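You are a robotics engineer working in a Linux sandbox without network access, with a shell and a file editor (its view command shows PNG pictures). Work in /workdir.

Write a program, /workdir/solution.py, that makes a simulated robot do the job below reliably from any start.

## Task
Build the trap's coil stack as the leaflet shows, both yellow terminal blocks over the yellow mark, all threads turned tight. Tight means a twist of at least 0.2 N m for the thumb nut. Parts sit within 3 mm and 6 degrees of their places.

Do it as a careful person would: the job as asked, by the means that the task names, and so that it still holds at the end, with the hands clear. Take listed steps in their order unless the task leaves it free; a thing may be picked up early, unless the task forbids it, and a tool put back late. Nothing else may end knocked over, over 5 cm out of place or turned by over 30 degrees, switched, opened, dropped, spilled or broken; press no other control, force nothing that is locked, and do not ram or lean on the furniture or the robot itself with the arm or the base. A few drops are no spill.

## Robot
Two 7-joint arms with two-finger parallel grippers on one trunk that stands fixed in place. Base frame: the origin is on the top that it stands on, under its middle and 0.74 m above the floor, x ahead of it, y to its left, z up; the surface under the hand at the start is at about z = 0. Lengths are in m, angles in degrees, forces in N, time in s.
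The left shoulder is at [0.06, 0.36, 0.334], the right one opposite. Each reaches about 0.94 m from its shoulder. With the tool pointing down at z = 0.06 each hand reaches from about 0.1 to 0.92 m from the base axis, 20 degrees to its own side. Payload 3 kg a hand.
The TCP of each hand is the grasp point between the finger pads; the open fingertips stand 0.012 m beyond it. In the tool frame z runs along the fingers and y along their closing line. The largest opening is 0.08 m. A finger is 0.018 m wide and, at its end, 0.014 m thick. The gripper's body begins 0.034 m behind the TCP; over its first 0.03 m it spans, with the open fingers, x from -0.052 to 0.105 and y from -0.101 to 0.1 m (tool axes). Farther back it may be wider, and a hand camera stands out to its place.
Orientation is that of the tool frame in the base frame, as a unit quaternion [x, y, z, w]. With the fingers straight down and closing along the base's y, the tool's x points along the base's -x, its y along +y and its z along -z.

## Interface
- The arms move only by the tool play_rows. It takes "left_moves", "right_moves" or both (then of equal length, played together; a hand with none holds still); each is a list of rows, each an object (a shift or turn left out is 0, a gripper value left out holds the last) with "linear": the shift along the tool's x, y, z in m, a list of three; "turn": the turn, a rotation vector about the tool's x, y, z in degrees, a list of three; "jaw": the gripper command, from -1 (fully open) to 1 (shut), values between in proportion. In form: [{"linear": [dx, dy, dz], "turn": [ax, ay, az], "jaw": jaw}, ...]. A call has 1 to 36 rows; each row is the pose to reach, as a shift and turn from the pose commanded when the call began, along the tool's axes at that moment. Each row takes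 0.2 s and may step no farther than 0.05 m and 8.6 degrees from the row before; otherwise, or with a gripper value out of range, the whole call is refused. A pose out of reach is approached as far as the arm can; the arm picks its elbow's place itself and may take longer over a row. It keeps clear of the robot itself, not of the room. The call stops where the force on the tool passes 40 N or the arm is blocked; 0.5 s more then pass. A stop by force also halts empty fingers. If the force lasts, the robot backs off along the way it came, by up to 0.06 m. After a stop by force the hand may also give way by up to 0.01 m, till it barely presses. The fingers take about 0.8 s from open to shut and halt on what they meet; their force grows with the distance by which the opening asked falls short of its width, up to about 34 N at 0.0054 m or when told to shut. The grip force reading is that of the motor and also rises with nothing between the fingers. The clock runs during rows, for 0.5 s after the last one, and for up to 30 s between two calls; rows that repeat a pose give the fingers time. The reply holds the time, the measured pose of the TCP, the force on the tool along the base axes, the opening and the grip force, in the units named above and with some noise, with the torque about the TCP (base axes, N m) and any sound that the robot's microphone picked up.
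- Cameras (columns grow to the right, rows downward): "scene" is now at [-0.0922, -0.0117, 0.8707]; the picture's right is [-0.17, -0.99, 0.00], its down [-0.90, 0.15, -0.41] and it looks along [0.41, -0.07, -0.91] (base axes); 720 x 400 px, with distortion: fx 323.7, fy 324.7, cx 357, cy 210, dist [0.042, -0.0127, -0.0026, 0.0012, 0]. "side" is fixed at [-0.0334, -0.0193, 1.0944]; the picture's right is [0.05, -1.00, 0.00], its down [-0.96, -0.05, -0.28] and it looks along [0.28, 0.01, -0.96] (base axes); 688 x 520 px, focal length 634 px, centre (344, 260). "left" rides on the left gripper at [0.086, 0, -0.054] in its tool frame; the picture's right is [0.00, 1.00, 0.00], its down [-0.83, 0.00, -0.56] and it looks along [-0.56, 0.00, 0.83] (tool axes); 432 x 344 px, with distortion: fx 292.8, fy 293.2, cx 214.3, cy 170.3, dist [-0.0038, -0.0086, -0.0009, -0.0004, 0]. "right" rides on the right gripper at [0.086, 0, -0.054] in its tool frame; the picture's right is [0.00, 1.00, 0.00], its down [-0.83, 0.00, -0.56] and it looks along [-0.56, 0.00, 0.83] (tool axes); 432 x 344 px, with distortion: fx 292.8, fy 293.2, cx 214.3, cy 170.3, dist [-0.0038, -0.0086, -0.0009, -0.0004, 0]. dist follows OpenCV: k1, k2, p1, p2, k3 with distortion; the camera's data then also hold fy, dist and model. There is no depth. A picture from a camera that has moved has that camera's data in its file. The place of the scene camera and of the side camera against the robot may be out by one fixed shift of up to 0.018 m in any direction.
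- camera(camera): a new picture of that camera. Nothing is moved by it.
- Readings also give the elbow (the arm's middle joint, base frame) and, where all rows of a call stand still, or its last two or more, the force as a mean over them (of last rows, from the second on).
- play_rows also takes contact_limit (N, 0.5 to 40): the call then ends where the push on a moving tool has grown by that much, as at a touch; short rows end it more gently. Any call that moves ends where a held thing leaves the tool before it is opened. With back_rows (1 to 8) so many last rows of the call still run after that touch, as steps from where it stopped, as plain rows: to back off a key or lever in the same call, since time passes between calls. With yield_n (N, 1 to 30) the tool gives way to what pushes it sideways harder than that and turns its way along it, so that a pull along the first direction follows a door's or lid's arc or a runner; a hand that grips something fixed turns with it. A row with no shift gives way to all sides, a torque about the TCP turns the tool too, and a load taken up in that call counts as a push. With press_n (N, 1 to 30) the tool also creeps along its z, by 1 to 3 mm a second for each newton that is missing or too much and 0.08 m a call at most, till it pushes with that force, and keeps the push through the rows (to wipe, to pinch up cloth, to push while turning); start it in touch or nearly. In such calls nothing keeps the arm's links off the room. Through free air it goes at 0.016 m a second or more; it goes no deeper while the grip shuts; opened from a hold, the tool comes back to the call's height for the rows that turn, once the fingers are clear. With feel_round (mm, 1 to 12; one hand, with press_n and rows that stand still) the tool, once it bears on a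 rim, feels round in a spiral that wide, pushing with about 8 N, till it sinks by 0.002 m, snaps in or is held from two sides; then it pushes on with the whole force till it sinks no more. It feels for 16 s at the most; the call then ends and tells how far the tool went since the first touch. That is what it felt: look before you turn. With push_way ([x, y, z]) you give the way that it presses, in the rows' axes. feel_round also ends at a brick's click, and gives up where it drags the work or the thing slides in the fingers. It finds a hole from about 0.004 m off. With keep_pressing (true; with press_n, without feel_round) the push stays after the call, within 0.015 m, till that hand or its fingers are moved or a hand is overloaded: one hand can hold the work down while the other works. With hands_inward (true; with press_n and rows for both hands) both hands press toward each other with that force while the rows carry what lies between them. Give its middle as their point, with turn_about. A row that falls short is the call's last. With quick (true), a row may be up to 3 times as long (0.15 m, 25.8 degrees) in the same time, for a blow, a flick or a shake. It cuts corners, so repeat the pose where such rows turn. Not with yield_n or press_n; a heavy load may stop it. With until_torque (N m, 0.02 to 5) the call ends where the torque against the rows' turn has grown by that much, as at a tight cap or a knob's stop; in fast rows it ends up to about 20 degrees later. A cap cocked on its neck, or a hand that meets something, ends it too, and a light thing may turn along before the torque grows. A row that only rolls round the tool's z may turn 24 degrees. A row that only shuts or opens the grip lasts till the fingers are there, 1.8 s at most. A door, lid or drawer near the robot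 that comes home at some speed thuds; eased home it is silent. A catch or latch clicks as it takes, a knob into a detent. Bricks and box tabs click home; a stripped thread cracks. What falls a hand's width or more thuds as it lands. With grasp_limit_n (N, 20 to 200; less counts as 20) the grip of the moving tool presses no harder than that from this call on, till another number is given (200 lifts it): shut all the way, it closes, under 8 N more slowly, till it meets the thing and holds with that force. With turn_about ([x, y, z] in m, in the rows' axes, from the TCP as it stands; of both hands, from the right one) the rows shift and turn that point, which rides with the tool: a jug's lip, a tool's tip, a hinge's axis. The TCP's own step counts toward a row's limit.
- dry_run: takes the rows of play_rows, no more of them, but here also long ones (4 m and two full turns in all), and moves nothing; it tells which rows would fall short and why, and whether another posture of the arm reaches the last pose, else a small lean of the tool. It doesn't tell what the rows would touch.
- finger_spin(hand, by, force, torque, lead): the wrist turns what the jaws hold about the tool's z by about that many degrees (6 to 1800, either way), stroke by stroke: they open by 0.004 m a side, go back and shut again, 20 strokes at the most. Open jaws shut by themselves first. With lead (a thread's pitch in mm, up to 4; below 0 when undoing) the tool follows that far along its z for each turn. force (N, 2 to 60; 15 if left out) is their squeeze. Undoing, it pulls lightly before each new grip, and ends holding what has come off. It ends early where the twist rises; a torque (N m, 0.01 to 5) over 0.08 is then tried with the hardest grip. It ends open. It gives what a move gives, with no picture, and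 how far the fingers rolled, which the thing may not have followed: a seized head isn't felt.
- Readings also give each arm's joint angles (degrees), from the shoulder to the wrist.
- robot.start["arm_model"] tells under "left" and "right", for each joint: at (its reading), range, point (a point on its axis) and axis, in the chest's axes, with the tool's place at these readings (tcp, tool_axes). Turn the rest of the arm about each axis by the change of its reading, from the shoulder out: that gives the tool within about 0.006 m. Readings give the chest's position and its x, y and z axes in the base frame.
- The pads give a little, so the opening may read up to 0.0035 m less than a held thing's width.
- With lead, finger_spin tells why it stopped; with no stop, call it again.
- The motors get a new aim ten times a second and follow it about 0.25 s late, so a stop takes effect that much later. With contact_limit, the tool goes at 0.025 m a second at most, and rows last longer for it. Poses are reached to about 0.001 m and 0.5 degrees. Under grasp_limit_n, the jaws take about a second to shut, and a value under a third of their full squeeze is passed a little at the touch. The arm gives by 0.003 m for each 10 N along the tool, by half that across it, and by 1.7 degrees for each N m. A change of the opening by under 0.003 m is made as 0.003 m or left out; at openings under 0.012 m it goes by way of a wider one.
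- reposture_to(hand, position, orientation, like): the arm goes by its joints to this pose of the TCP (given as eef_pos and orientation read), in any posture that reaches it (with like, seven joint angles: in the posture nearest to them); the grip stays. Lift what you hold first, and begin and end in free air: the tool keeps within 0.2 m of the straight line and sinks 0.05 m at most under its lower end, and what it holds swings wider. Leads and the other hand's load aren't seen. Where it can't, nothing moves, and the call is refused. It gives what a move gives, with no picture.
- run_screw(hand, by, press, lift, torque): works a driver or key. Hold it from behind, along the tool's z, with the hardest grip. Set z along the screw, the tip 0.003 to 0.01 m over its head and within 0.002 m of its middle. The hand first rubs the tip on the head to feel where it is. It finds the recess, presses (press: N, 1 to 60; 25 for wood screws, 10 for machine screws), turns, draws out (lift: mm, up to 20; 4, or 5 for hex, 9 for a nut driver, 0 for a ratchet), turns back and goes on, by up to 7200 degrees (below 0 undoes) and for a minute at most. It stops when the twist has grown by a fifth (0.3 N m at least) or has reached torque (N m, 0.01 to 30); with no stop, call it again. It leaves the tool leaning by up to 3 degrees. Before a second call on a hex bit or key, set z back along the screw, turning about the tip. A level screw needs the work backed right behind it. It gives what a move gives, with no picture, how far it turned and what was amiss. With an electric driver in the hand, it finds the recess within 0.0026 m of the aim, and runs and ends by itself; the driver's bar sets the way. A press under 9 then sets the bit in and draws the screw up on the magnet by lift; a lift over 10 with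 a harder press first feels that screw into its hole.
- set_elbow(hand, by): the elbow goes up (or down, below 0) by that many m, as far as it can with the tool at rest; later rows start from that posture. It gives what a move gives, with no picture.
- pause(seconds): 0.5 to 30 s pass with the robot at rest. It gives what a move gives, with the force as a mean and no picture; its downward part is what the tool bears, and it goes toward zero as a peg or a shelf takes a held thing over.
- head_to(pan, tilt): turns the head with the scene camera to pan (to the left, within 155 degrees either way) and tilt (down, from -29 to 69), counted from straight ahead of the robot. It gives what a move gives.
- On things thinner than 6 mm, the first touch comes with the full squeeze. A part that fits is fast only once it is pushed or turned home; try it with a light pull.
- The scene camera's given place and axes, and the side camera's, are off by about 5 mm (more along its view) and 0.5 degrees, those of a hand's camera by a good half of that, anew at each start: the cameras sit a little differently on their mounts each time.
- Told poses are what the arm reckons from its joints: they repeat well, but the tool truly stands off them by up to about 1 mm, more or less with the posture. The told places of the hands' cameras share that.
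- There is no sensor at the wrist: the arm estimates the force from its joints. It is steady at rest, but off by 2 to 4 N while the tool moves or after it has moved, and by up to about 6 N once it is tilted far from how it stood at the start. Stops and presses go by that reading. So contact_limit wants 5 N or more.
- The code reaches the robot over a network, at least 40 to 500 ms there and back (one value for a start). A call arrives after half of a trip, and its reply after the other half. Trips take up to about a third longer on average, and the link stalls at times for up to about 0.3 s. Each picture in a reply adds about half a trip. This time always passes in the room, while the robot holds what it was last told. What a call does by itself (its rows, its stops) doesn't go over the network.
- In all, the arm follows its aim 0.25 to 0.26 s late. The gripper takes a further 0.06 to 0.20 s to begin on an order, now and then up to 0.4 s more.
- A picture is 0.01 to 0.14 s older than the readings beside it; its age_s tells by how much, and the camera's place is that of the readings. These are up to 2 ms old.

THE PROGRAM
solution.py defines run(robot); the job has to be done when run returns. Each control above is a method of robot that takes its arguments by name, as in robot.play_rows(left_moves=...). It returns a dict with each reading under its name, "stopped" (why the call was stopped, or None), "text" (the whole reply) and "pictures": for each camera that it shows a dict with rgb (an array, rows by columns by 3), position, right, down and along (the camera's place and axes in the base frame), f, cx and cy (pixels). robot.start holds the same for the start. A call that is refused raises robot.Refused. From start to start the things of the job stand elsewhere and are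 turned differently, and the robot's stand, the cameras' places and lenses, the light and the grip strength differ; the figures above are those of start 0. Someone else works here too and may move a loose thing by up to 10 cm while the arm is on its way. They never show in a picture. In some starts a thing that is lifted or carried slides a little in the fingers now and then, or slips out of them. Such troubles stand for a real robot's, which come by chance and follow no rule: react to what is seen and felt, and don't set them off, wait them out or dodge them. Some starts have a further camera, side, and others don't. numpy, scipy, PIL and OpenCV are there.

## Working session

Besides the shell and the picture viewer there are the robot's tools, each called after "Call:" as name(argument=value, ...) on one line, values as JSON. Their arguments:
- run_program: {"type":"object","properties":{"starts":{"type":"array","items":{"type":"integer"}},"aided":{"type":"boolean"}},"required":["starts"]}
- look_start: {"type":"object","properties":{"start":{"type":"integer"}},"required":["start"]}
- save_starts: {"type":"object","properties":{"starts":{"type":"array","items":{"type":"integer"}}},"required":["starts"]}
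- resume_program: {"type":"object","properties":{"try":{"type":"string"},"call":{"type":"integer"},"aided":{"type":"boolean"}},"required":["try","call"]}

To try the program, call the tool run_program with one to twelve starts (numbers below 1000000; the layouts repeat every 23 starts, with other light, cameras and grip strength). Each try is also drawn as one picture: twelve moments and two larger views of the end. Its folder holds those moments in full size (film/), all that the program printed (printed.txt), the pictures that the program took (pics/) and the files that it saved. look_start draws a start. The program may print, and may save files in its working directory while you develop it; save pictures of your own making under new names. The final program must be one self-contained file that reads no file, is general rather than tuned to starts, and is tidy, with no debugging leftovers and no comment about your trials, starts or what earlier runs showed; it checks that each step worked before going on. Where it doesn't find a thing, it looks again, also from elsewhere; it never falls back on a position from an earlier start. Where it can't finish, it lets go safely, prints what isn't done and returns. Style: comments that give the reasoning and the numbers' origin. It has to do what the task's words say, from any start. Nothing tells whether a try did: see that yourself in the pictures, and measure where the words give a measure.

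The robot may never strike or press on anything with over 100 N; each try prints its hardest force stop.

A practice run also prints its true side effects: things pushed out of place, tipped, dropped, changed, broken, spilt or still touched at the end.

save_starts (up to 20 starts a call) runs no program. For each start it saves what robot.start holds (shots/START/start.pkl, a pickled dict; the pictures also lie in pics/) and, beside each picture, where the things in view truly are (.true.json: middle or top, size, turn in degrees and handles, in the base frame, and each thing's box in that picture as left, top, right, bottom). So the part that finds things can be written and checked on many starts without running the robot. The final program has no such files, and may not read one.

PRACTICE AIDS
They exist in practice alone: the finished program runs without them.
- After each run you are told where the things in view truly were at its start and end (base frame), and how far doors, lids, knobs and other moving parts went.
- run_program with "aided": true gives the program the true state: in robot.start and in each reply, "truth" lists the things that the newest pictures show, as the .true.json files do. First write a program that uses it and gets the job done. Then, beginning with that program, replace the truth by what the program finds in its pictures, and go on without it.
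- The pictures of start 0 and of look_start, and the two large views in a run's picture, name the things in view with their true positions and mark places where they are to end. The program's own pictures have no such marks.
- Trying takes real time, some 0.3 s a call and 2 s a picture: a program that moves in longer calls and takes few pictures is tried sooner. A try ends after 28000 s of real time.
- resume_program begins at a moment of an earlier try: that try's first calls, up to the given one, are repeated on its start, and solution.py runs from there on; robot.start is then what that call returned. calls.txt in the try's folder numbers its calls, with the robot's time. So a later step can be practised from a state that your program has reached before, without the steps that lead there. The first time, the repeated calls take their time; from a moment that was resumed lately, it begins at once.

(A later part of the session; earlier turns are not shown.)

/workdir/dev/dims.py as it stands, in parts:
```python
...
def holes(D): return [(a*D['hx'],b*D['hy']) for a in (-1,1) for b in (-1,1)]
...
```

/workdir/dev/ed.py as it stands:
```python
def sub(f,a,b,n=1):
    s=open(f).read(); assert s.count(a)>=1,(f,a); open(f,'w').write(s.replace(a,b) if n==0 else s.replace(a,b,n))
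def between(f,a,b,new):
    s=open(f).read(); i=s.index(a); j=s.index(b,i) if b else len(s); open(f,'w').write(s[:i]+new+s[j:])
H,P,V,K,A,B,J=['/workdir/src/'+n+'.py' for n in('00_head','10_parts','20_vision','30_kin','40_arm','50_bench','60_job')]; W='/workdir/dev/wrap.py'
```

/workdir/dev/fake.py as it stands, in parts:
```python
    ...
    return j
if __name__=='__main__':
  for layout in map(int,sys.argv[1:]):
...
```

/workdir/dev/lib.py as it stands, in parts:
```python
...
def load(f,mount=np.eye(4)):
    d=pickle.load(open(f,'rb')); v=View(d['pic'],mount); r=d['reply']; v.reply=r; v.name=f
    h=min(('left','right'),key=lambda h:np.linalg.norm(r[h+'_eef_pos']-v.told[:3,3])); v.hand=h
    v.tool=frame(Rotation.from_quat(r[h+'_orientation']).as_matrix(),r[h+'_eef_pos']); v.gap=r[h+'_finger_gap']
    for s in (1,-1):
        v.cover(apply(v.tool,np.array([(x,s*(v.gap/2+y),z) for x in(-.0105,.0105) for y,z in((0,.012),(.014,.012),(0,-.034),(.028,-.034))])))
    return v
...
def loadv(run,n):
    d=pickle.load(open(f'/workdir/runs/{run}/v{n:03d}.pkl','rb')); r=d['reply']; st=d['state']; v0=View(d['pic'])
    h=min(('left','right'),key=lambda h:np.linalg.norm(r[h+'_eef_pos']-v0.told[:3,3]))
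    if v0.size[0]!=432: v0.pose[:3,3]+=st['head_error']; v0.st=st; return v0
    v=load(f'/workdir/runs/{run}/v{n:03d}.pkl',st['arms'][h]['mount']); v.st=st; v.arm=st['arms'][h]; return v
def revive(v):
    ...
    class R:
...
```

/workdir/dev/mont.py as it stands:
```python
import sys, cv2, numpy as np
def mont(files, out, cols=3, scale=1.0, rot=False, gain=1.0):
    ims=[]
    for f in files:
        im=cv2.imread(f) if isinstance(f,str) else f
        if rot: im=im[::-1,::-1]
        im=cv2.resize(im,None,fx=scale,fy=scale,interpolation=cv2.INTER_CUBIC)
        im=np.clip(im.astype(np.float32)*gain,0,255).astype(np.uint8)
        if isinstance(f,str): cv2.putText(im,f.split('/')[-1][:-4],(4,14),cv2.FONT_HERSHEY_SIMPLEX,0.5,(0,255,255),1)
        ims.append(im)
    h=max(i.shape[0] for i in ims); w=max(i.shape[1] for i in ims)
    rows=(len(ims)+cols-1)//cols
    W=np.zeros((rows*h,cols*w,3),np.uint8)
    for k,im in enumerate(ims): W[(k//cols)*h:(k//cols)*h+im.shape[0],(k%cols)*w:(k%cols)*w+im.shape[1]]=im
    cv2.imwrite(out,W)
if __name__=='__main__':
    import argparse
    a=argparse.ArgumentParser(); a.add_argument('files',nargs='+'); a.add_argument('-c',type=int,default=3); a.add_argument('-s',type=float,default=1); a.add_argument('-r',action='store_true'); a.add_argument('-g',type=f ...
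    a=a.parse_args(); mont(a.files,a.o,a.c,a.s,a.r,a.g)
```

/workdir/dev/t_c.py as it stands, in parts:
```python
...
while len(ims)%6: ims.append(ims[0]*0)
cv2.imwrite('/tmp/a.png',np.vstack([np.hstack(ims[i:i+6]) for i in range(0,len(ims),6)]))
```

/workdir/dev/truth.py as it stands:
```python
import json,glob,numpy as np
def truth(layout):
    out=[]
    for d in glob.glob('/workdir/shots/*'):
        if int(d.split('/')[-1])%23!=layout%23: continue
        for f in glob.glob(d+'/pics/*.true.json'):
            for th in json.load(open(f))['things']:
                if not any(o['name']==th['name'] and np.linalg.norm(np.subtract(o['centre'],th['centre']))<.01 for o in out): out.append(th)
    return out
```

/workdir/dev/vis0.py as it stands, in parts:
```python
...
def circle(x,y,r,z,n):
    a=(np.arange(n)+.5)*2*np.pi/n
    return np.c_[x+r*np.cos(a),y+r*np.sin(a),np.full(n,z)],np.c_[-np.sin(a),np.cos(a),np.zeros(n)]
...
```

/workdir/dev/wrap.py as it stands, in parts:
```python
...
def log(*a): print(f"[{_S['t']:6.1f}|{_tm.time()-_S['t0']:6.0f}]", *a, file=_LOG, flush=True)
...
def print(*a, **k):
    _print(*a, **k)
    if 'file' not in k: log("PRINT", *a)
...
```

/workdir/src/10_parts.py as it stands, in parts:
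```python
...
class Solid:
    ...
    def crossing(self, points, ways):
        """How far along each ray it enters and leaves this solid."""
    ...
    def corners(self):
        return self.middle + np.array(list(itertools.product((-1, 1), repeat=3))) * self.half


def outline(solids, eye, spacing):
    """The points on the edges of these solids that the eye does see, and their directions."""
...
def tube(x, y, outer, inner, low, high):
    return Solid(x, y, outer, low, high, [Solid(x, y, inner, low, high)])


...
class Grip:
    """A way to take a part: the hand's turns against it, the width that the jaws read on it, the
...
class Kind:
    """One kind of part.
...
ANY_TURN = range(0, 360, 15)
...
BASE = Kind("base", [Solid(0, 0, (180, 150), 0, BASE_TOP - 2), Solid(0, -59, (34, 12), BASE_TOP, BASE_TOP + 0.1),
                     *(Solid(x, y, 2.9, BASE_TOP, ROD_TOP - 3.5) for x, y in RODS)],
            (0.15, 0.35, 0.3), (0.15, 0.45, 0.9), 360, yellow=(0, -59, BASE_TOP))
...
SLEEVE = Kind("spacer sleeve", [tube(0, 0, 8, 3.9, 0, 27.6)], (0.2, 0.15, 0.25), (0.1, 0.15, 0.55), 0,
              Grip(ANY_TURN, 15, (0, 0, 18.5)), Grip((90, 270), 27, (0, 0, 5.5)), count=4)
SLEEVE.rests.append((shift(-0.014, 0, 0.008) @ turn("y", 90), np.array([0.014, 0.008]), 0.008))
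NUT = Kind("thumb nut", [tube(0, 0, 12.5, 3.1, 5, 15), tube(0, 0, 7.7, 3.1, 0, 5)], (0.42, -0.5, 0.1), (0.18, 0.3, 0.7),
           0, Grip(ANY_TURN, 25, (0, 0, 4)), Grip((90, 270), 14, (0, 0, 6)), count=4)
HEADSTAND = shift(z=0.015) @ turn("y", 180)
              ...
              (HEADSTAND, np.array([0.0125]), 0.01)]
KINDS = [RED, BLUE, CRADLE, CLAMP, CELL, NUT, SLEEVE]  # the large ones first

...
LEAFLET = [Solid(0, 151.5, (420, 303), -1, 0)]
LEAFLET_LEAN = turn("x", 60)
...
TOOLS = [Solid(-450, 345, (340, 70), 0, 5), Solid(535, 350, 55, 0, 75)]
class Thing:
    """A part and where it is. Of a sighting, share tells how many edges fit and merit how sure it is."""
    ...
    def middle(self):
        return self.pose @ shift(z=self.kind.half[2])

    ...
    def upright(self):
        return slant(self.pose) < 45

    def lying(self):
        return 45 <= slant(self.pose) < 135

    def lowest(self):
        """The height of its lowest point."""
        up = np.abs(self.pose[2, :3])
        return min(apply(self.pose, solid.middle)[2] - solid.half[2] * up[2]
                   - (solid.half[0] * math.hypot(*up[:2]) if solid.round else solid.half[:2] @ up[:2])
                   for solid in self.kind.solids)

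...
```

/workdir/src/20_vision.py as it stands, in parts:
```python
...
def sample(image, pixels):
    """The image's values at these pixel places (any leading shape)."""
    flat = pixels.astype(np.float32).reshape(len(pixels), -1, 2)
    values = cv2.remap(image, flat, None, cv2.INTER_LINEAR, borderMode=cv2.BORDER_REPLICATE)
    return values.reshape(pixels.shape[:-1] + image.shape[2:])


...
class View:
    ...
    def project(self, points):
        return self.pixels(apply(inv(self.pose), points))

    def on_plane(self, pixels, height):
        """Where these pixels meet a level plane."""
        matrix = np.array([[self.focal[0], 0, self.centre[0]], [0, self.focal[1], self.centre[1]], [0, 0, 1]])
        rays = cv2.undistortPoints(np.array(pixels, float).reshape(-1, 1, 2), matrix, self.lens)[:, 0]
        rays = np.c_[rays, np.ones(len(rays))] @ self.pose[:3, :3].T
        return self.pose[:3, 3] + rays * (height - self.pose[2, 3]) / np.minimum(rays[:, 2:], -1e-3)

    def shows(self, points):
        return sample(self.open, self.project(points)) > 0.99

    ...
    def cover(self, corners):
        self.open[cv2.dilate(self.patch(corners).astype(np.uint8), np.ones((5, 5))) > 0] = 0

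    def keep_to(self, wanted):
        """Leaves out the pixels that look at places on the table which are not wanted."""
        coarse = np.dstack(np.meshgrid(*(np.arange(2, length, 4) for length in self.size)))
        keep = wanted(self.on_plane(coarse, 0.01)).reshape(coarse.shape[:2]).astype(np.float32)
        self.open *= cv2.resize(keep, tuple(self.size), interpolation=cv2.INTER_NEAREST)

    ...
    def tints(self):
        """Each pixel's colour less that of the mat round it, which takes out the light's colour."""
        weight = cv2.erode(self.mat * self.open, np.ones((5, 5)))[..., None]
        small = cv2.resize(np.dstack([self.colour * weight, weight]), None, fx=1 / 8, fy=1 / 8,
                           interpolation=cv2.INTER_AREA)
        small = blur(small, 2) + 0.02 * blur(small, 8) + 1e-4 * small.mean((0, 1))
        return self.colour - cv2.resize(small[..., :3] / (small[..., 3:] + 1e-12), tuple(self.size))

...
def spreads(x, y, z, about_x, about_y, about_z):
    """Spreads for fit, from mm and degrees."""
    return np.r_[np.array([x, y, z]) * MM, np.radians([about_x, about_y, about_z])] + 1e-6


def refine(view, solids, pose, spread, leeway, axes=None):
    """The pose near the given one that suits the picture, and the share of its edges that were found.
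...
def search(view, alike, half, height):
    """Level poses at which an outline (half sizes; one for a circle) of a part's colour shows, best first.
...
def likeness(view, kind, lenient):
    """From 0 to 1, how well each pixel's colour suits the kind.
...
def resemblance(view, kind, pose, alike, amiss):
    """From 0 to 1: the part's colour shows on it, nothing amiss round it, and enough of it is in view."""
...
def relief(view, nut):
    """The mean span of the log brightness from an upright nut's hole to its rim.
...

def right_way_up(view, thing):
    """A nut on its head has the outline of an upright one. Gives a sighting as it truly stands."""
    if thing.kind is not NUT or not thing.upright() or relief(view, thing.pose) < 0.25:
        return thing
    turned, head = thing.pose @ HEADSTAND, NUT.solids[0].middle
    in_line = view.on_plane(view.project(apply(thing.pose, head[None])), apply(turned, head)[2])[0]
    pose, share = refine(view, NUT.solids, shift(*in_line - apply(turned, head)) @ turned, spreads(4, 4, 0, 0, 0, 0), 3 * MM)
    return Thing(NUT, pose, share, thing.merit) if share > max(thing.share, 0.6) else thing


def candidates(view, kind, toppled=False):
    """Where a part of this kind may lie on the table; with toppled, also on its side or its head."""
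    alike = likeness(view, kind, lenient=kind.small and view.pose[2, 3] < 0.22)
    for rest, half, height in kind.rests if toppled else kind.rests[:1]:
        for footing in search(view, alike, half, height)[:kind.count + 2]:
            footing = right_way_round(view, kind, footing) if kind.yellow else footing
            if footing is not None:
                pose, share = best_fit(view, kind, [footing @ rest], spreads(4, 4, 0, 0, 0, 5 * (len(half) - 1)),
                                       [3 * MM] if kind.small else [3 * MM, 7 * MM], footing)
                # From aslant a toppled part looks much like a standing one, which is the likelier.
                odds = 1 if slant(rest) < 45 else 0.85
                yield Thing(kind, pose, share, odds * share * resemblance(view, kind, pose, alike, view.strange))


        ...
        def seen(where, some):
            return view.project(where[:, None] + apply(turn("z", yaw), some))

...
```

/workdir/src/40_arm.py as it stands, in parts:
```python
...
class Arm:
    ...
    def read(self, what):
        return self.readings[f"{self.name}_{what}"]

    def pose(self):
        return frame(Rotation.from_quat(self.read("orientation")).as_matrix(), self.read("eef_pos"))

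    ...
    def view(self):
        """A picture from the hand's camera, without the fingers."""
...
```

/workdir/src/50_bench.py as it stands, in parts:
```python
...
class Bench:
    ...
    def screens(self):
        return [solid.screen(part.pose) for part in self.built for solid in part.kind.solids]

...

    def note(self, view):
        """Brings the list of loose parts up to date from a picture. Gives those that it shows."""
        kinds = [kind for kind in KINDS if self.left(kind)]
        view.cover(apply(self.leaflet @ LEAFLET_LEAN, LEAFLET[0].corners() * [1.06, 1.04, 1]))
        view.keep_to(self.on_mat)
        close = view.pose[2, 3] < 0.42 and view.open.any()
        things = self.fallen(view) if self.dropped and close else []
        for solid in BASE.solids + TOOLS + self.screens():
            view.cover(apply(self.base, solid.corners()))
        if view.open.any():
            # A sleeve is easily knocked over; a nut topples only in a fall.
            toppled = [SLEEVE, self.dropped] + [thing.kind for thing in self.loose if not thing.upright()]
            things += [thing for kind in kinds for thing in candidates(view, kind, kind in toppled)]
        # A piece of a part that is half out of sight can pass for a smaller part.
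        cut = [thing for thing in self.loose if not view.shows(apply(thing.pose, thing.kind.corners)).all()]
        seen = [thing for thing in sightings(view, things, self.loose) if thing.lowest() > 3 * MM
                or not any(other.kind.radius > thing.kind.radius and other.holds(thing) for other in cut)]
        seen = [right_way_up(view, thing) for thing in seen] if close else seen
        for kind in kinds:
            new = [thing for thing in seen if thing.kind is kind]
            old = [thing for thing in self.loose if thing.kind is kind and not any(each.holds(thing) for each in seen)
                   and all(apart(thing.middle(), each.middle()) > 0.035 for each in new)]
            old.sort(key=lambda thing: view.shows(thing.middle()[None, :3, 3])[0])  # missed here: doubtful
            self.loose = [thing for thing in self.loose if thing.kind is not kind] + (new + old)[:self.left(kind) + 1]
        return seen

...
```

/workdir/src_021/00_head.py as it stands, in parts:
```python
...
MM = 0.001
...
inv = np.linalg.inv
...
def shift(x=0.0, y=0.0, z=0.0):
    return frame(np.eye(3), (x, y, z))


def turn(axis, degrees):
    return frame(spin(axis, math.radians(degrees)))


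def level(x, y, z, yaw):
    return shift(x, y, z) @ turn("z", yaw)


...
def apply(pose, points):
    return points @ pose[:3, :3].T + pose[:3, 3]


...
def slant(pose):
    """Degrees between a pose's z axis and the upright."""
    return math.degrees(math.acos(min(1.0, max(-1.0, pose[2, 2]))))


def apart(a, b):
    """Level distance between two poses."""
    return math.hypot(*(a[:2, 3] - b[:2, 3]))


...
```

```bash
cd /workdir/dev; awk '/#333 /{f=1} f{print; n++} n>62{exit}' ../runs/024_start0/log.txt | grep -v route | sed 's/^\[[^]]*\] *//; s/dq=.*q=\[[^]]*\]//' | cut -c1-150; cat > t_nutset5.py <<'E'
exec(open('lib.py').read())
import re
out=[]
for d in sorted(glob.glob('/workdir/runs/0[12]*')):
    run=os.path.basename(d)
    if int(run[:3])<14 or not os.path.exists(d+'/log.txt'): continue
    dropped=False; n=None; loops=0; seen=[]
    for l in open(d+'/log.txt'):
        if 'thumb nut slipped' in l or 'DROP of thumb nut' in l: dropped=True
        if 'did not come tight' in l: loops+=1
        m=re.search(r'#(\d+) camera (left|right)',l)
        if m: n=int(m.group(1))
        if 'camera scene' in l: n=None
        if n and dropped and ' note (' in l and loops<1:
            for s,z,x,y in re.findall(r'nut(?:\(s(\d+) z(-?\d+)\))? (-?[\d.]+),(-?[\d.]+)',l):
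                z=float(z or 0); p=np.array([float(x),float(y),z+9])*MM
                if z>3: continue
                v=loadv(run,n)
                if any(np.linalg.norm(p-a)<.008 and np.linalg.norm(v.pose[:3,3]-b)<.02 for a,b in seen): continue
                seen.append((p,v.pose[:3,3])); out.append((run,n,p,int(s or 0)))
print(len(out)); pickle.dump(out,open('nutset5.pkl','wb'))
E
python t_nutset5.py
```

```text
#333 play_r r {'grasp_limit_n': 200} p=[ 481.  -437.    17.2] F=[0.0, -0.4, 0.7] gap=24.8/33.5   
#334 play_r r  p=[ 508.  -437.4   82.3] F=[0.5, 0.4, -0.4] gap=24.8/33.8   
choose_entry (0.0s) NONE
choose_pick (0.0s) right thumb nut at [ 527.13 -440.  ] tilt 45  cost 7.57
#335 repost r  p=[ 545.4 -439.2   87.9] F=[1.1, 0.3, 1.0] gap=24.8/34.3   
#336 play_r r  p=[ 528.6 -439.8   54.8] F=[3.7, 1.0, -0.1] gap=24.8/34.3   
#337 play_r r {'contact_limit': 7} p=[ 529.2 -439.5   20.5] F=[1.7, 0.2, 1.2] gap=24.8/33.8   row 12: TOUCH
#338 play_r r  p=[ 529.2 -439.5   20.4] F=[1.4, -0.1, 1.0] gap=39.6/0.1   
#339 play_r r  p=[ 544.7 -440.5   87.8] F=[1.7, 0.9, -0.1] gap=39.6/0.1   
choose_pick (0.0s) right thumb nut at [ 527.13 -440.  ] tilt 45  cost 7.82
#340 repost r  p=[ 484.8 -438.9  162.7] F=[2.0, 0.2, 2.1] gap=39.6/0.1   
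#341 repost r  p=[ 485.2 -439.3   82. ] F=[1.9, -0.2, 2.1] gap=39.6/0.0   
#342 camera right
note (0.2s) nut 540.8,-438.8,0 m0.56
#343 play_r r  p=[ 525.3 -438.4   50.5] F=[0.0, 0.3, 1.7] gap=39.6/0.1   
#344 play_r r {'contact_limit': 7} p=[ 538.8 -437.9   19.1] F=[1.5, -1.6, 2.0] gap=39.6/0.0   
#345 play_r r {'grasp_limit_n': 200} p=[ 538.7 -438.    19. ] F=[1.3, -1.7, 2.3] gap=24.8/34.2   
#346 play_r r  p=[ 511.3 -438.1   84. ] F=[1.0, 0.3, 1.2] gap=24.4/34.6   
choose_entry (0.0s) NONE
choose_pick (0.4s) right thumb nut at [ 520. -440.] tilt 0  cost 1.87
#347 repost r  p=[ 511.1 -438.6  164.1] F=[1.2, 0.5, 1.0] gap=24.4/33.7   
#348 repost r  p=[ 534.6 -464.9   83.7] F=[0.5, 0.0, 0.1] gap=24.4/34.5   
#349 play_r r  p=[ 521.8 -441.8   54.3] F=[0.9, 1.1, -0.5] gap=24.4/33.9   
#350 play_r r {'contact_limit': 7} p=[ 521.7 -441.4   18.9] F=[0.0, 1.1, 4.7] gap=24.4/34.0   
#351 play_r r  p=[ 521.8 -441.4   18.8] F=[1.2, 1.1, 0.7] gap=39.6/0.1   
#352 play_r r  p=[ 534.1 -465.4   83.4] F=[0.3, 0.4, 0.5] gap=39.6/0.1   
choose_pick (0.5s) right thumb nut at [ 520. -440.] tilt 0  cost 1.43
#353 repost r  p=[ 519.4 -439.2   85.6] F=[2.0, -0.2, -0.6] gap=39.6/0.0   
#354 camera right
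note (0.1s) nut 520.3,-440.2,-0 m0.83
#355 play_r r  p=[ 520.7 -439.4   51.2] F=[0.9, 0.5, 1.4] gap=39.6/0.0   
#356 play_r r {'contact_limit': 7} p=[ 520.5 -440.1   16.2] F=[2.5, 1.6, 2.2] gap=39.6/0.2   
#357 play_r r {'grasp_limit_n': 200} p=[ 520.4 -440.1   16.1] F=[2.4, 1.6, 2.1] gap=23.4/34.0   
#358 play_r r  p=[ 520.  -439.8   86.3] F=[2.8, -0.6, 1.4] gap=23.4/34.3   
choose_entry (0.2s) cost 2.29 turn -150 drop 0.0
#359 repost r  p=[386.4  -2.7 144.1] F=[2.7, 0.7, 0.3] gap=23.4/34.8   
#360 camera right
grip thumb nut [-0.06 -0.01 -0.45 -0.01  0.24 -0.  ] share~0.85
refine check_base [-0.2   0.65  0.49 -0.    0.    0.11] share 0.92
#361 play_r r  p=[387.2  -3.3 129.4] F=[3.2, -0.6, 0.1] gap=23.4/33.7   
#362 play_r r {'contact_limit': 7} p=[386.3  -2.6 117.9] F=[1.3, -0.6, 1.7] gap=23.4/34.3   row 4: TOUCH
#363 play_r r {'contact_limit': 7} p=[386.3  -2.6 117.9] F=[-2.4, -1.2, 5.1] gap=23.4/34.0   
#364 finger r {'by': 1800, 'force': 15, 'torque': 0.3, 'lead': 1.0} p=[385.8  -2.6 115.4] F=[0.7, 0.0, 2.2] gap=37.6/0.0  1000.0 
#365 play_r r  p=[385.8  -2.6 115.4] F=[0.8, -0.1, 2.3] gap=40.6/0.0   
#366 play_r r  p=[385.8  -2.6 115.4] F=[0.7, -0.1, 2.3] gap=40.6/0.0   
#367 finger r {'by': 1800, 'force': 15, 'torque': 0.3, 'lead': 1.0} p=[385.9  -3.  111.9] F=[3.4, 0.5, 2.6] gap=37.6/0.0  900.0 
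#368 play_r r  p=[385.9  -3.  111.9] F=[3.5, 0.7, 2.6] gap=40.6/0.2   
#369 play_r r  p=[385.9  -3.  114.9] F=[3.7, -1.0, 2.3] gap=40.6/0.0   
#370 finger r {'by': 1800, 'force': 15, 'torque': 0.3, 'lead': 1.0} p=[385.6  -3.3 113.4] F=[1.7, -0.7, 1.3] gap=37.6/0.1  299.0 the twist at the wris
#371 play_r r  p=[385.6  -3.3 113.4] F=[1.8, -0.6, 1.2] gap=40.6/0.1   
#372 play_r r  p=[385.2  -3.5 144.4] F=[0.1, 0.2, 1.1] gap=40.6/0.1   
#373 camera right
refine check_base [-0.25  0.78  0.17 -0.   -0.    0.07] share 0.50
refine sits [0.15 0.29 0.23 0.03 0.14 0.  ] share 0.91
#374 repost r  p=[ 294.1 -359.8  628.8] F=[2.1, -0.1, 0.9] gap=40.6/0.0   
#375 camera scene
refine find_leaflet [ 2.78  6.87 -2.63  0.76  0.03  0.18] share 1.00
note (0.1s) 
#376 repost l  p=[362.7 490.4 276.5] F=[1.7, -2.4, -0.6] gap=39.9/0.1   
#377 camera left
note (0.1s) 
245
```

```bash
cd /workdir/dev; cat > t_settle.py <<'E'
exec(open('lib.py').read())
RESTS=[np.eye(4), shift(-0.00722,0,0.00556)@turn('y',46.2), NUT.rests[1][0], HEADSTAND]
def all_fits(view, spot, floor=0):
    head=NUT.solids[0].middle; alike=likeness(view,NUT,False); res=[]
    pixel=view.project(spot[None])
    for r,rest in enumerate(RESTS):
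        x,y,_=view.on_plane(pixel,floor+apply(rest,head)[2])[0]
        for yaw in (range(0,360,30) if r in (1,2) else [0]):
            f=level(x,y,floor,yaw)
            p,s=refine(view,NUT.solids,f@rest,spreads(4,4,0,0,0,12*(r in(1,2))),4*MM,f)
            res.append((r,p,s,resemblance(view,NUT,p,alike,alike)))
    return res
if __name__=='__main__':
    out=pickle.load(open('nutset5.pkl','rb')); R=[]; t=time.time()
    for run,n,p,s in out:
        v=loadv(run,n); j=revive(v)
        v.cover(apply(j.leaflet @ LEAFLET_LEAN, LEAFLET[0].corners() * [1.06, 1.04, 1])); v.keep_to(j.on_mat)
        R.append(all_fits(v,p))
    print((time.time()-t)/len(out)); pickle.dump(R,open('fits5.pkl','wb'))
E
python t_settle.py; cat > t_show5.py <<'E'
exec(open('lib.py').read())
out=pickle.load(open('nutset5.pkl','rb')); R=pickle.load(open('fits5.pkl','rb'))
def crop(k,pose=None,txt='',S=100):
    run,n,p,s=out[k]; v=loadv(run,n); c=v.project(p[None])[0]; r=v.focal[0]*0.021/np.linalg.norm(v.pose[:3,3]-p); z=S/2/r
    M=np.array([[z,0,S/2-c[0]*z],[0,z,S/2-c[1]*z]]); im=cv2.warpAffine(v.image[:,:,::-1],M,(S,S),flags=cv2.INTER_CUBIC)
    im=np.clip(im*220/np.percentile(im,99),0,255).astype(np.uint8)
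    if pose is not None:
        pts,_=outline(NUT.solids,apply(inv(pose),v.pose[:3,3]),0.0025)
        for u in (v.project(apply(pose,pts))-c)*z+S/2: cv2.circle(im,tuple((u*8).astype(int)),6,(255,0,255),-1,cv2.LINE_AA,3)
    cv2.putText(im,txt,(1,10),0,.38,(0,255,255),1); return im
def sheet(ims,n=13):
    while len(ims)%n: ims.append(ims[0]*0)
    cv2.imwrite('/tmp/a.png',np.vstack([np.hstack(ims[i:i+n]) for i in range(0,len(ims),n)]))
if __name__=='__main__':
    ims=[]; marg=[]
    for k,res in enumerate(R):
        b=max(res,key=lambda e:e[2]*e[3]**.5); o=max((e for e in res if e[1][:3,2]@b[1][:3,2]<.9),key=lambda e:e[2]*e[3]**.5)
        marg.append((b[2]*b[3]**.5-o[2]*o[3]**.5,k,b,o))
    marg.sort(key=lambda e:e[0]); print([round(m[0],2) for m in marg[::12]])
    for m,k,b,o in marg[int(sys.argv[1]):int(sys.argv[2])]: ims.append(crop(k,b[1],f"{k}{'UTLF'[b[0]]}{b[2]*100:.0f} {'UTLF'[o[0]]}{o[2]*100:.0f}",130))
    sheet(ims,10)
E
python t_show5.py 0 70
```

```text
0.42785772498773067
[np.float64(0.0), np.float64(0.02), np.float64(0.04), np.float64(0.06), np.float64(0.09), np.float64(0.11), np.float64(0.14), np.float64(0.17), np.float64(0.21), np.float64(0.24), np.float64(0.26), np.float64(0.28), np.float64(0.3), np.float64(0.32), np.float64(0.33), np.float64(0.34), np.float64(0.35), np.float64(0.36), np.float64(0.38), np.float64(0.39), np.float64(0.43)]
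```

View /tmp/a.png

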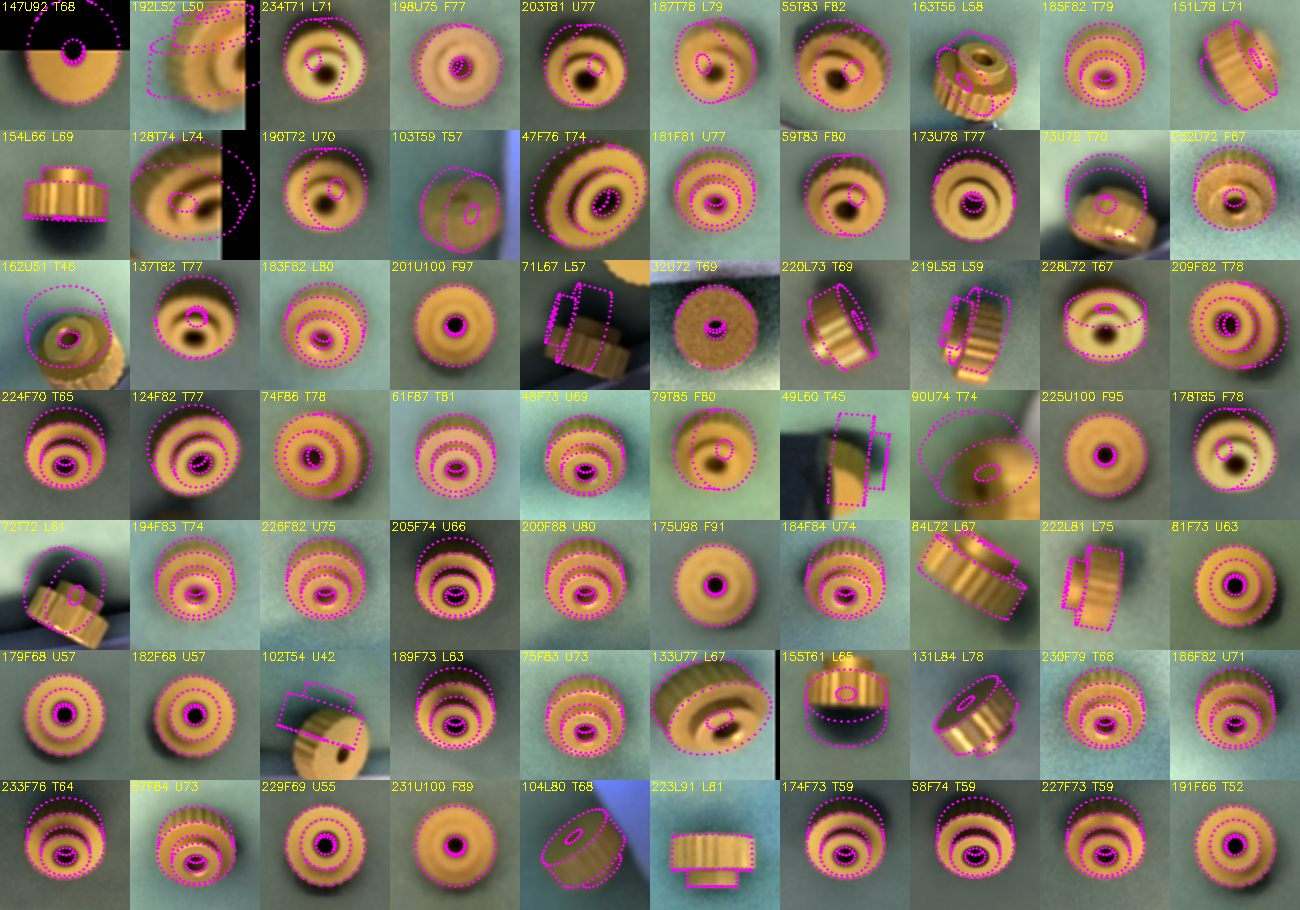

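```bash
cd /workdir/dev; cat > t_settle.py <<'E'
exec(open('lib.py').read())
RESTS=[np.eye(4), shift(-0.00722,0,0.00556)@turn('y',46.2), NUT.rests[1][0], HEADSTAND]
SOL=[tube(0, 0, 12.5, 3.1, 5, 15), tube(0, 0, 7.7, float(os.environ.get('HOLE',3.6)), 0, 5)]
def faces(solids, eye, points):
    """Which face each ray from the eye meets first: 0 none, 1 a hole, then each solid's side and end."""
    ways = points - eye
    nearest, face = np.full(len(ways), np.inf), np.zeros(len(ways), int)
    for k, solid in enumerate(solids):
        enter, leave = solid.crossing(eye[None], ways)
        out = np.hypot(*(eye + enter[:, None] * ways)[:, :2].T)
        first = (enter < leave) & (enter < nearest)
        nearest[first] = enter[first]
        face[first] = np.select([out < solid.holes[0].half[0], out < solid.half[0] - 1e-5], [1, 2 + 2 * k], 3 + 2 * k)[first]
    return face
def all_fits(view, spot, floor=0):
    head=NUT.solids[0].middle; res=[]
    scale=view.focal[0]/np.linalg.norm(spot-view.pose[:3,3])
    grid=np.array([p for p in itertools.product(np.linspace(-.02,.02,41),repeat=2) if math.hypot(*p)<.0205])*scale
    centre=view.project(spot[None])[0]
    brass=np.clip(-view.tints[...,1]+view.tints[...,0]-0.25,0,0.4)*view.open
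    for _ in range(3):
        w=sample(brass,centre+grid)+1e-6; centre=centre+w@grid/w.sum()
    pixels=centre+grid; pixels=pixels[sample(view.open,pixels)>.99]
    if len(pixels)<50: return [(0,np.eye(4),0,0)]
    rgb=sample(view.image,pixels); f=rgb[:,0]-rgb[:,2]
    behind=view.on_plane(pixels,-0.03)
    for r,rest in enumerate(RESTS):
        x,y,_=view.on_plane(centre,floor+apply(rest,head)[2])[0]
        for yaw in (range(0,360,30) if r in (1,2) else [0]):
            ft=level(x,y,floor,yaw)
            p,s=refine(view,SOL,ft@rest,spreads(3,3,0,0,0,12*(r in(1,2))),3*MM,ft)
            face=faces(SOL,apply(inv(p),view.pose[:3,3]),apply(inv(p),behind))
            means=np.bincount(face,f)/np.maximum(np.bincount(face),1)
            res.append((r,p,s,1-np.var(f-means[face])/np.var(f)))
    return res
if __name__=='__main__':
    out=pickle.load(open('nutset5.pkl','rb')); R=[]; t=time.time()
    for run,n,p,s in out:
        v=loadv(run,n); j=revive(v)
        v.cover(apply(j.leaflet @ LEAFLET_LEAN, LEAFLET[0].corners() * [1.06, 1.04, 1])); v.keep_to(j.on_mat)
        R.append(all_fits(v,p))
    print((time.time()-t)/len(out)); pickle.dump(R,open('fits5.pkl','wb'))
E
python t_settle.py; python - <<'E'
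import re
s=open('/workdir/dev/t_show5.py').read()
s=s.replace("e[2]*e[3]**.5","sc(e)").replace("b[2]*b[3]**.5-o[2]*o[3]**.5","sc(b)-sc(o)").replace("if __name__","sc=lambda e:e[2]*e[3]**2\nif __name__")
s=s.replace("""o=max((e for e in res if e[1][:3,2]@b[1][:3,2]<.9),key=lambda e:sc(e))""","""o=max((e for e in res if e[1][:3,2]@b[1][:3,2]<.9),key=sc,default=b)""")
s=s.replace("{b[2]*100:.0f} {'UTLF'[o[0]]}{o[2]*100:.0f}","{b[2]*100:.0f}/{b[3]*100:.0f} {'UTLF'[o[0]]}{o[2]*100:.0f}/{o[3]*100:.0f}").replace(",.38,",",.33,").replace("round(m[0],2)","float(round(m[0],2))")
open('/workdir/dev/t_show5.py','w').write(s)
E
python t_show5.py 0 60
```

```text
0.418148304491627
[0.0, 0.05, 0.07, 0.09, 0.11, 0.14, 0.19, 0.24, 0.27, 0.3, 0.31, 0.33, 0.34, 0.36, 0.38, 0.4, 0.43, 0.46, 0.48, 0.49, 0.53]
```

View /tmp/a.png

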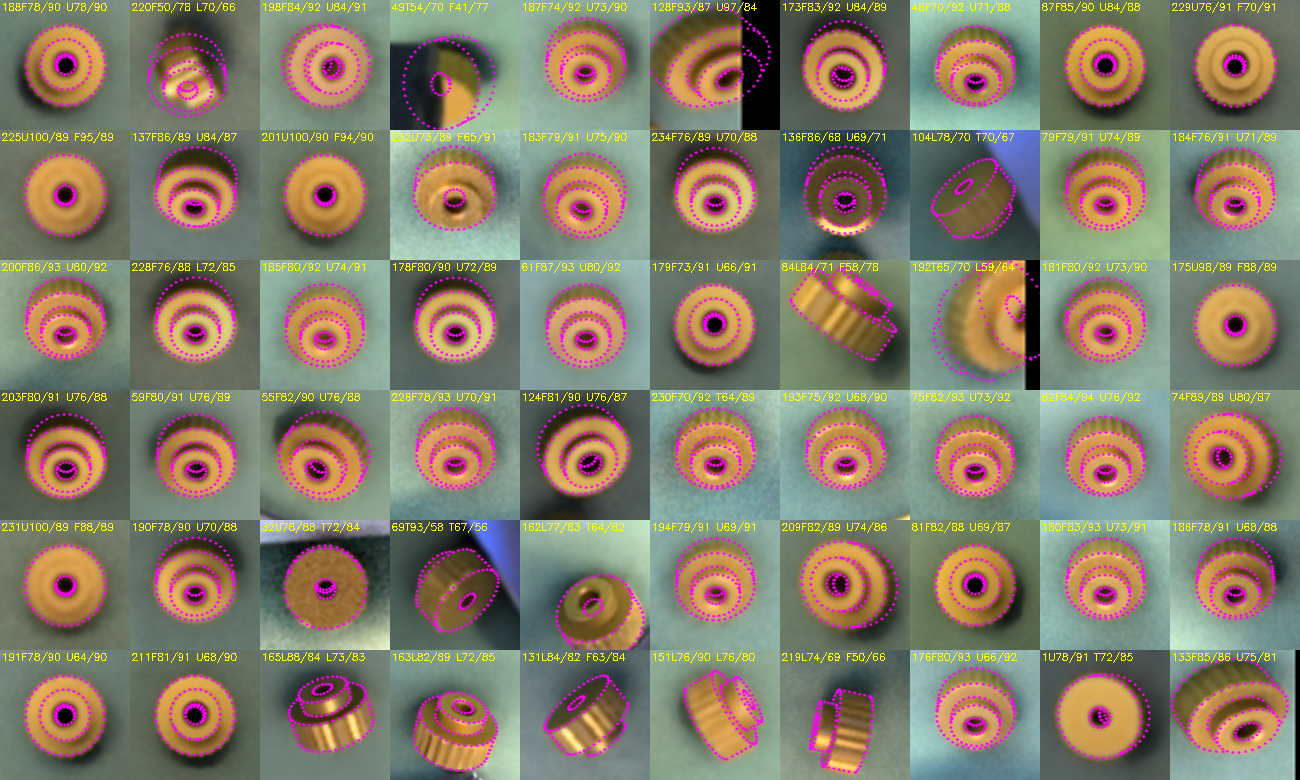

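```bash
cd /workdir; cp -r src src_024; cd dev; cat > e1.py <<'E'
exec(open('ed.py').read())
between(V,'def right_way_up(','def candidates(','''def faces(tubes, eye, points):
    """What each ray from the eye meets first: 0 for nothing, 1 for a hole, then each tube's end and side."""
    ways = points - eye
    nearest, face = np.full(len(ways), np.inf), np.zeros(len(ways), int)
    for k, solid in enumerate(tubes):
        enter, leave = solid.crossing(eye[None], ways)
        out = np.hypot(*(eye + enter[:, None] * ways)[:, :2].T)
        first = (enter < leave) & (enter < nearest)
        met = np.select([out < solid.holes[0].half[0], out < solid.half[0] - 1e-5], [1, 2 + 2 * k], 3 + 2 * k)
        nearest[first], face[first] = enter[first], met[first]
    return face


def settle(view, nut, flipped):
    """How a roughly sighted nut truly lies.

    From aslant its four ways of resting look much alike. So each is fitted at every turn, and judged
    by its edges and by how much of the picture's shading its faces account for. From straight above
    the boss does not show, and flipped tells whether the nut was on its head when last seen."""
    eye, head, floor = view.pose[:3, 3], NUT.solids[0].middle, nut.lowest()
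    spot = apply(nut.pose, head)
    sight = (eye - spot) / np.linalg.norm(eye - spot)
    aslant = sight[2] < math.cos(math.radians(15))
    if nut.upright() and nut.share > 0.8 and relief(view, nut.pose) < 0.2 and (aslant or not flipped):
        return nut
    disc = np.array([each for each in itertools.product(range(-20, 21), repeat=2) if math.hypot(*each) <= 20])
    disc = disc * MM * view.focal[0] / np.linalg.norm(eye - spot)
    centre = view.project(spot)
    brass = np.clip(view.tints[..., 0] - view.tints[..., 1] - 0.25, 0, 0.4) * view.open
    for _ in range(3):
        centre = centre + np.average(disc, 0, sample(brass, centre + disc) + 1e-6)
    pixels = (centre + disc)[sample(view.open, centre + disc) > 0.99]
    if len(pixels) < 0.8 * len(disc):
        return nut
    shade = sample(view.image, pixels) @ [1, 0, -1]  # red less blue, so that shadows on the mat count little
    behind = view.on_plane(pixels, floor - 0.03)

    def fitted(rest, yaw=0):
        footing = level(*view.on_plane(centre, floor + apply(rest, head)[2])[0, :2], floor, yaw)
        pose, share = refine(view, NUT.solids, footing @ rest, spreads(3, 3, 0, 0, 0, 12), 3 * MM, footing)
        face = faces(NUT.solids, apply(inv(pose), eye), apply(inv(pose), behind))
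        means = np.bincount(face, shade) / np.maximum(np.bincount(face), 1)
        return Thing(NUT, pose, share, share * (1 - np.var(shade - means[face]) / np.var(shade)) ** 2)

    ends = fitted(np.eye(4)), fitted(HEADSTAND)
    best = max(*ends, *(fitted(rest, yaw) for rest in (ON_BOSS, ON_RIM) for yaw in range(0, 360, 30)),
               key=lambda each: each.merit)
    if best in ends:
        best = ends[bool(relief(view, ends[0].pose) > 0.25 and ends[1].merit > ends[0].merit - 0.08
                         or flipped and not aslant)]
    alike = likeness(view, NUT, lenient=False)
    best.merit = math.sqrt(best.merit * best.share) * resemblance(view, NUT, best.pose, alike, alike / 2)
    return best


''')
between(P,'NUT = Kind(','KINDS = [','''NUT = Kind("thumb nut", [tube(0, 0, 12.5, 3.1, 5, 15), tube(0, 0, 7.7, 3.4, 0, 5)],
           (0.42, -0.5, 0.1), (0.18, 0.3, 0.7), 0, Grip(ANY_TURN, 25, (0, 0, 4)), Grip((90, 270), 14, (0, 0, 6)), count=4)
# A nut that has fallen may lean on the edges of its boss and head, stand like a wheel, or be on its head.
ON_BOSS = shift(-7.2 * MM, 0, 5.6 * MM) @ turn("y", 46.2)
ON_RIM = shift(-0.01, 0, 0.0125) @ turn("y", 90)
HEADSTAND = shift(z=0.015) @ turn("y", 180)
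NUT.rests.append((ON_RIM, np.array([0.005, 0.0125]), 0.0125))
''')
sub(B,'''        seen = [right_way_up(view, thing) for thing in seen] if close else seen
''','')
sub(B,'''        for solid in BASE.solids + TOOLS + self.screens():
            view.cover(apply(self.base, solid.corners()))
        if view.open.any():
            # A sleeve is easily knocked over; a nut topples only in a fall.
            toppled = [SLEEVE, self.dropped] + [thing.kind for thing in self.loose if not thing.upright()]
            things += [thing for kind in kinds for thing in candidates(view, kind, kind in toppled)]
''','''        uncovered = view.open.copy()
        for solid in BASE.solids + TOOLS + self.screens():
            view.cover(apply(self.base, solid.corners()))
        if view.open.any():
            # A sleeve is easily knocked over; a nut topples only in a fall.
            toppled = [SLEEVE, self.dropped] + [thing.kind for thing in self.loose if not thing.upright()]
            things += [thing for kind in kinds for thing in candidates(view, kind, kind in toppled)]
            if close and NUT in kinds:
                covered, view.open = view.open, uncovered  # a nut beside the base may show in front of it
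                things = [thing for thing in things if thing.kind is not NUT] + self.nuts(view, things)
                view.open = covered
''')
sub(B,'''    def note(self, view):''','''    def nuts(self, view, things):
        """The nuts among these rough sightings, and those known to have toppled, as they truly lie."""
        toppled = [thing for thing in self.loose if thing.kind is NUT and not thing.upright()]
        rough = sorted((thing for thing in things if thing.kind is NUT), key=lambda each: -each.merit)
        found = []
        for nut in rough + [Thing(NUT, thing.pose) for thing in toppled]:
            if all(apart(nut.middle(), each.middle()) > 0.015 for each in found):
                clear = (np.linalg.norm(view.pose[:3, 3] - nut.pose[:3, 3]) < 0.36 and nut.lowest() < 0.09
                         and (nut.merit > 0.1 or nut not in rough) and view.shows(nut.middle()[None, :3, 3])[0])
                flipped = any(not each.lying() and apart(nut.pose, each.pose) < 0.02 for each in toppled)
                found.append(settle(view, nut, flipped) if clear else nut)
        return found

    def note(self, view):''')
E
python e1.py; cat > t_note5.py <<'E'
exec(open('t_show5.py').read().split("if __name__")[0])
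res=[]; t=time.time(); cache={}
for k,(run,n,p,s) in enumerate(out):
    if (run,n) not in cache:
        v=loadv(run,n); j=revive(v); j.fallen=lambda view: []
        cache={(run,n):j.note(v)}
    near=[e for e in cache[run,n] if e.kind is NUT and np.linalg.norm(e.middle()[:2,3]-p[:2])<.02]
    b=max(R[k],key=sc); e=near[0] if near else None
    res.append((k,e and e.pose,e and e.merit,b[1]))
print((time.time()-t)/len(out)); pickle.dump(res,open('note5.pkl','wb'))
ims=[]
for k,pose,m,b in res:
    if pose is None: ims.append(crop(k,None,f"{k} none",130))
    elif pose[:3,2]@b[:3,2]<.9: ims.append(crop(k,pose,f"{k} s{slant(pose):.0f} m{m:.2f} was {slant(b):.0f}",130))
print(len(ims), np.percentile([r[2] for r in res if r[2]],[0,5,25,50])); sheet(ims,10)
E
python t_note5.py
```

```text
0.4089827323446468
15 [0.234 0.432 0.547 0.615]
```

View /tmp/a.png

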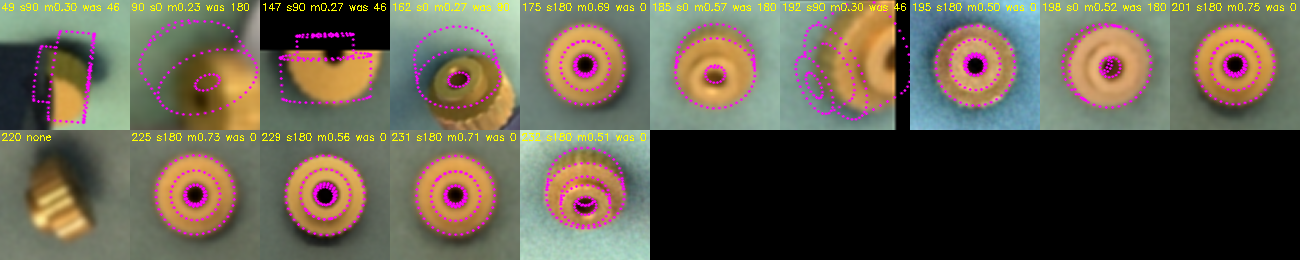

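```bash
cd /workdir/dev; cat > e1.py <<'E'
exec(open('ed.py').read())
sub(V,'''        best = ends[bool(relief(view, ends[0].pose) > 0.25 and ends[1].merit > ends[0].merit - 0.08
                         or flipped and not aslant)]
''','''        bonus = 0.08 * (relief(view, ends[0].pose) > 0.25) + (flipped and not aslant)
        best = ends[1] if ends[1].merit + bonus > ends[0].merit else ends[0]
''')
E
python e1.py; cat > t_note6.py <<'E'
exec(open('t_show5.py').read().split("if __name__")[0])
items=[i for i in pickle.load(open('nutset.pkl','rb')) if i[3]=='note' and not i[2]]
out=[]; ims=[]; n0=0; slow=[0]; _f=faces
def faces(*a): slow[0]+=1/26; return _f(*a)
_c=candidates
def candidates(view,kind,toppled=False): return _c(view,kind,toppled) if kind is NUT else []
for run,n,_,_ in items[::int(sys.argv[1])]:
    v=loadv(run,n); 
    if v.pose[2,3]>.42: continue
    j=revive(v); j.fallen=lambda view: []; j.dropped=None
    for e in j.note(v):
        n0+=1
        if not e.upright() or e.merit<.3:
            out.append((run,n,e.middle()[:3,3],0)); ims.append(crop(len(out)-1,e.pose,f"{run[:3]}.{run[9:]}:{n} s{slant(e.pose):.0f} m{e.merit:.2f}",130))
print(n0,len(ims),slow); sheet(ims[:50],10)
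E
time python t_note6.py 1
```

```text
1094 38 [193.00000000000767]
real	3m16.562s
user	3m3.043s
sys	0m10.609s
```

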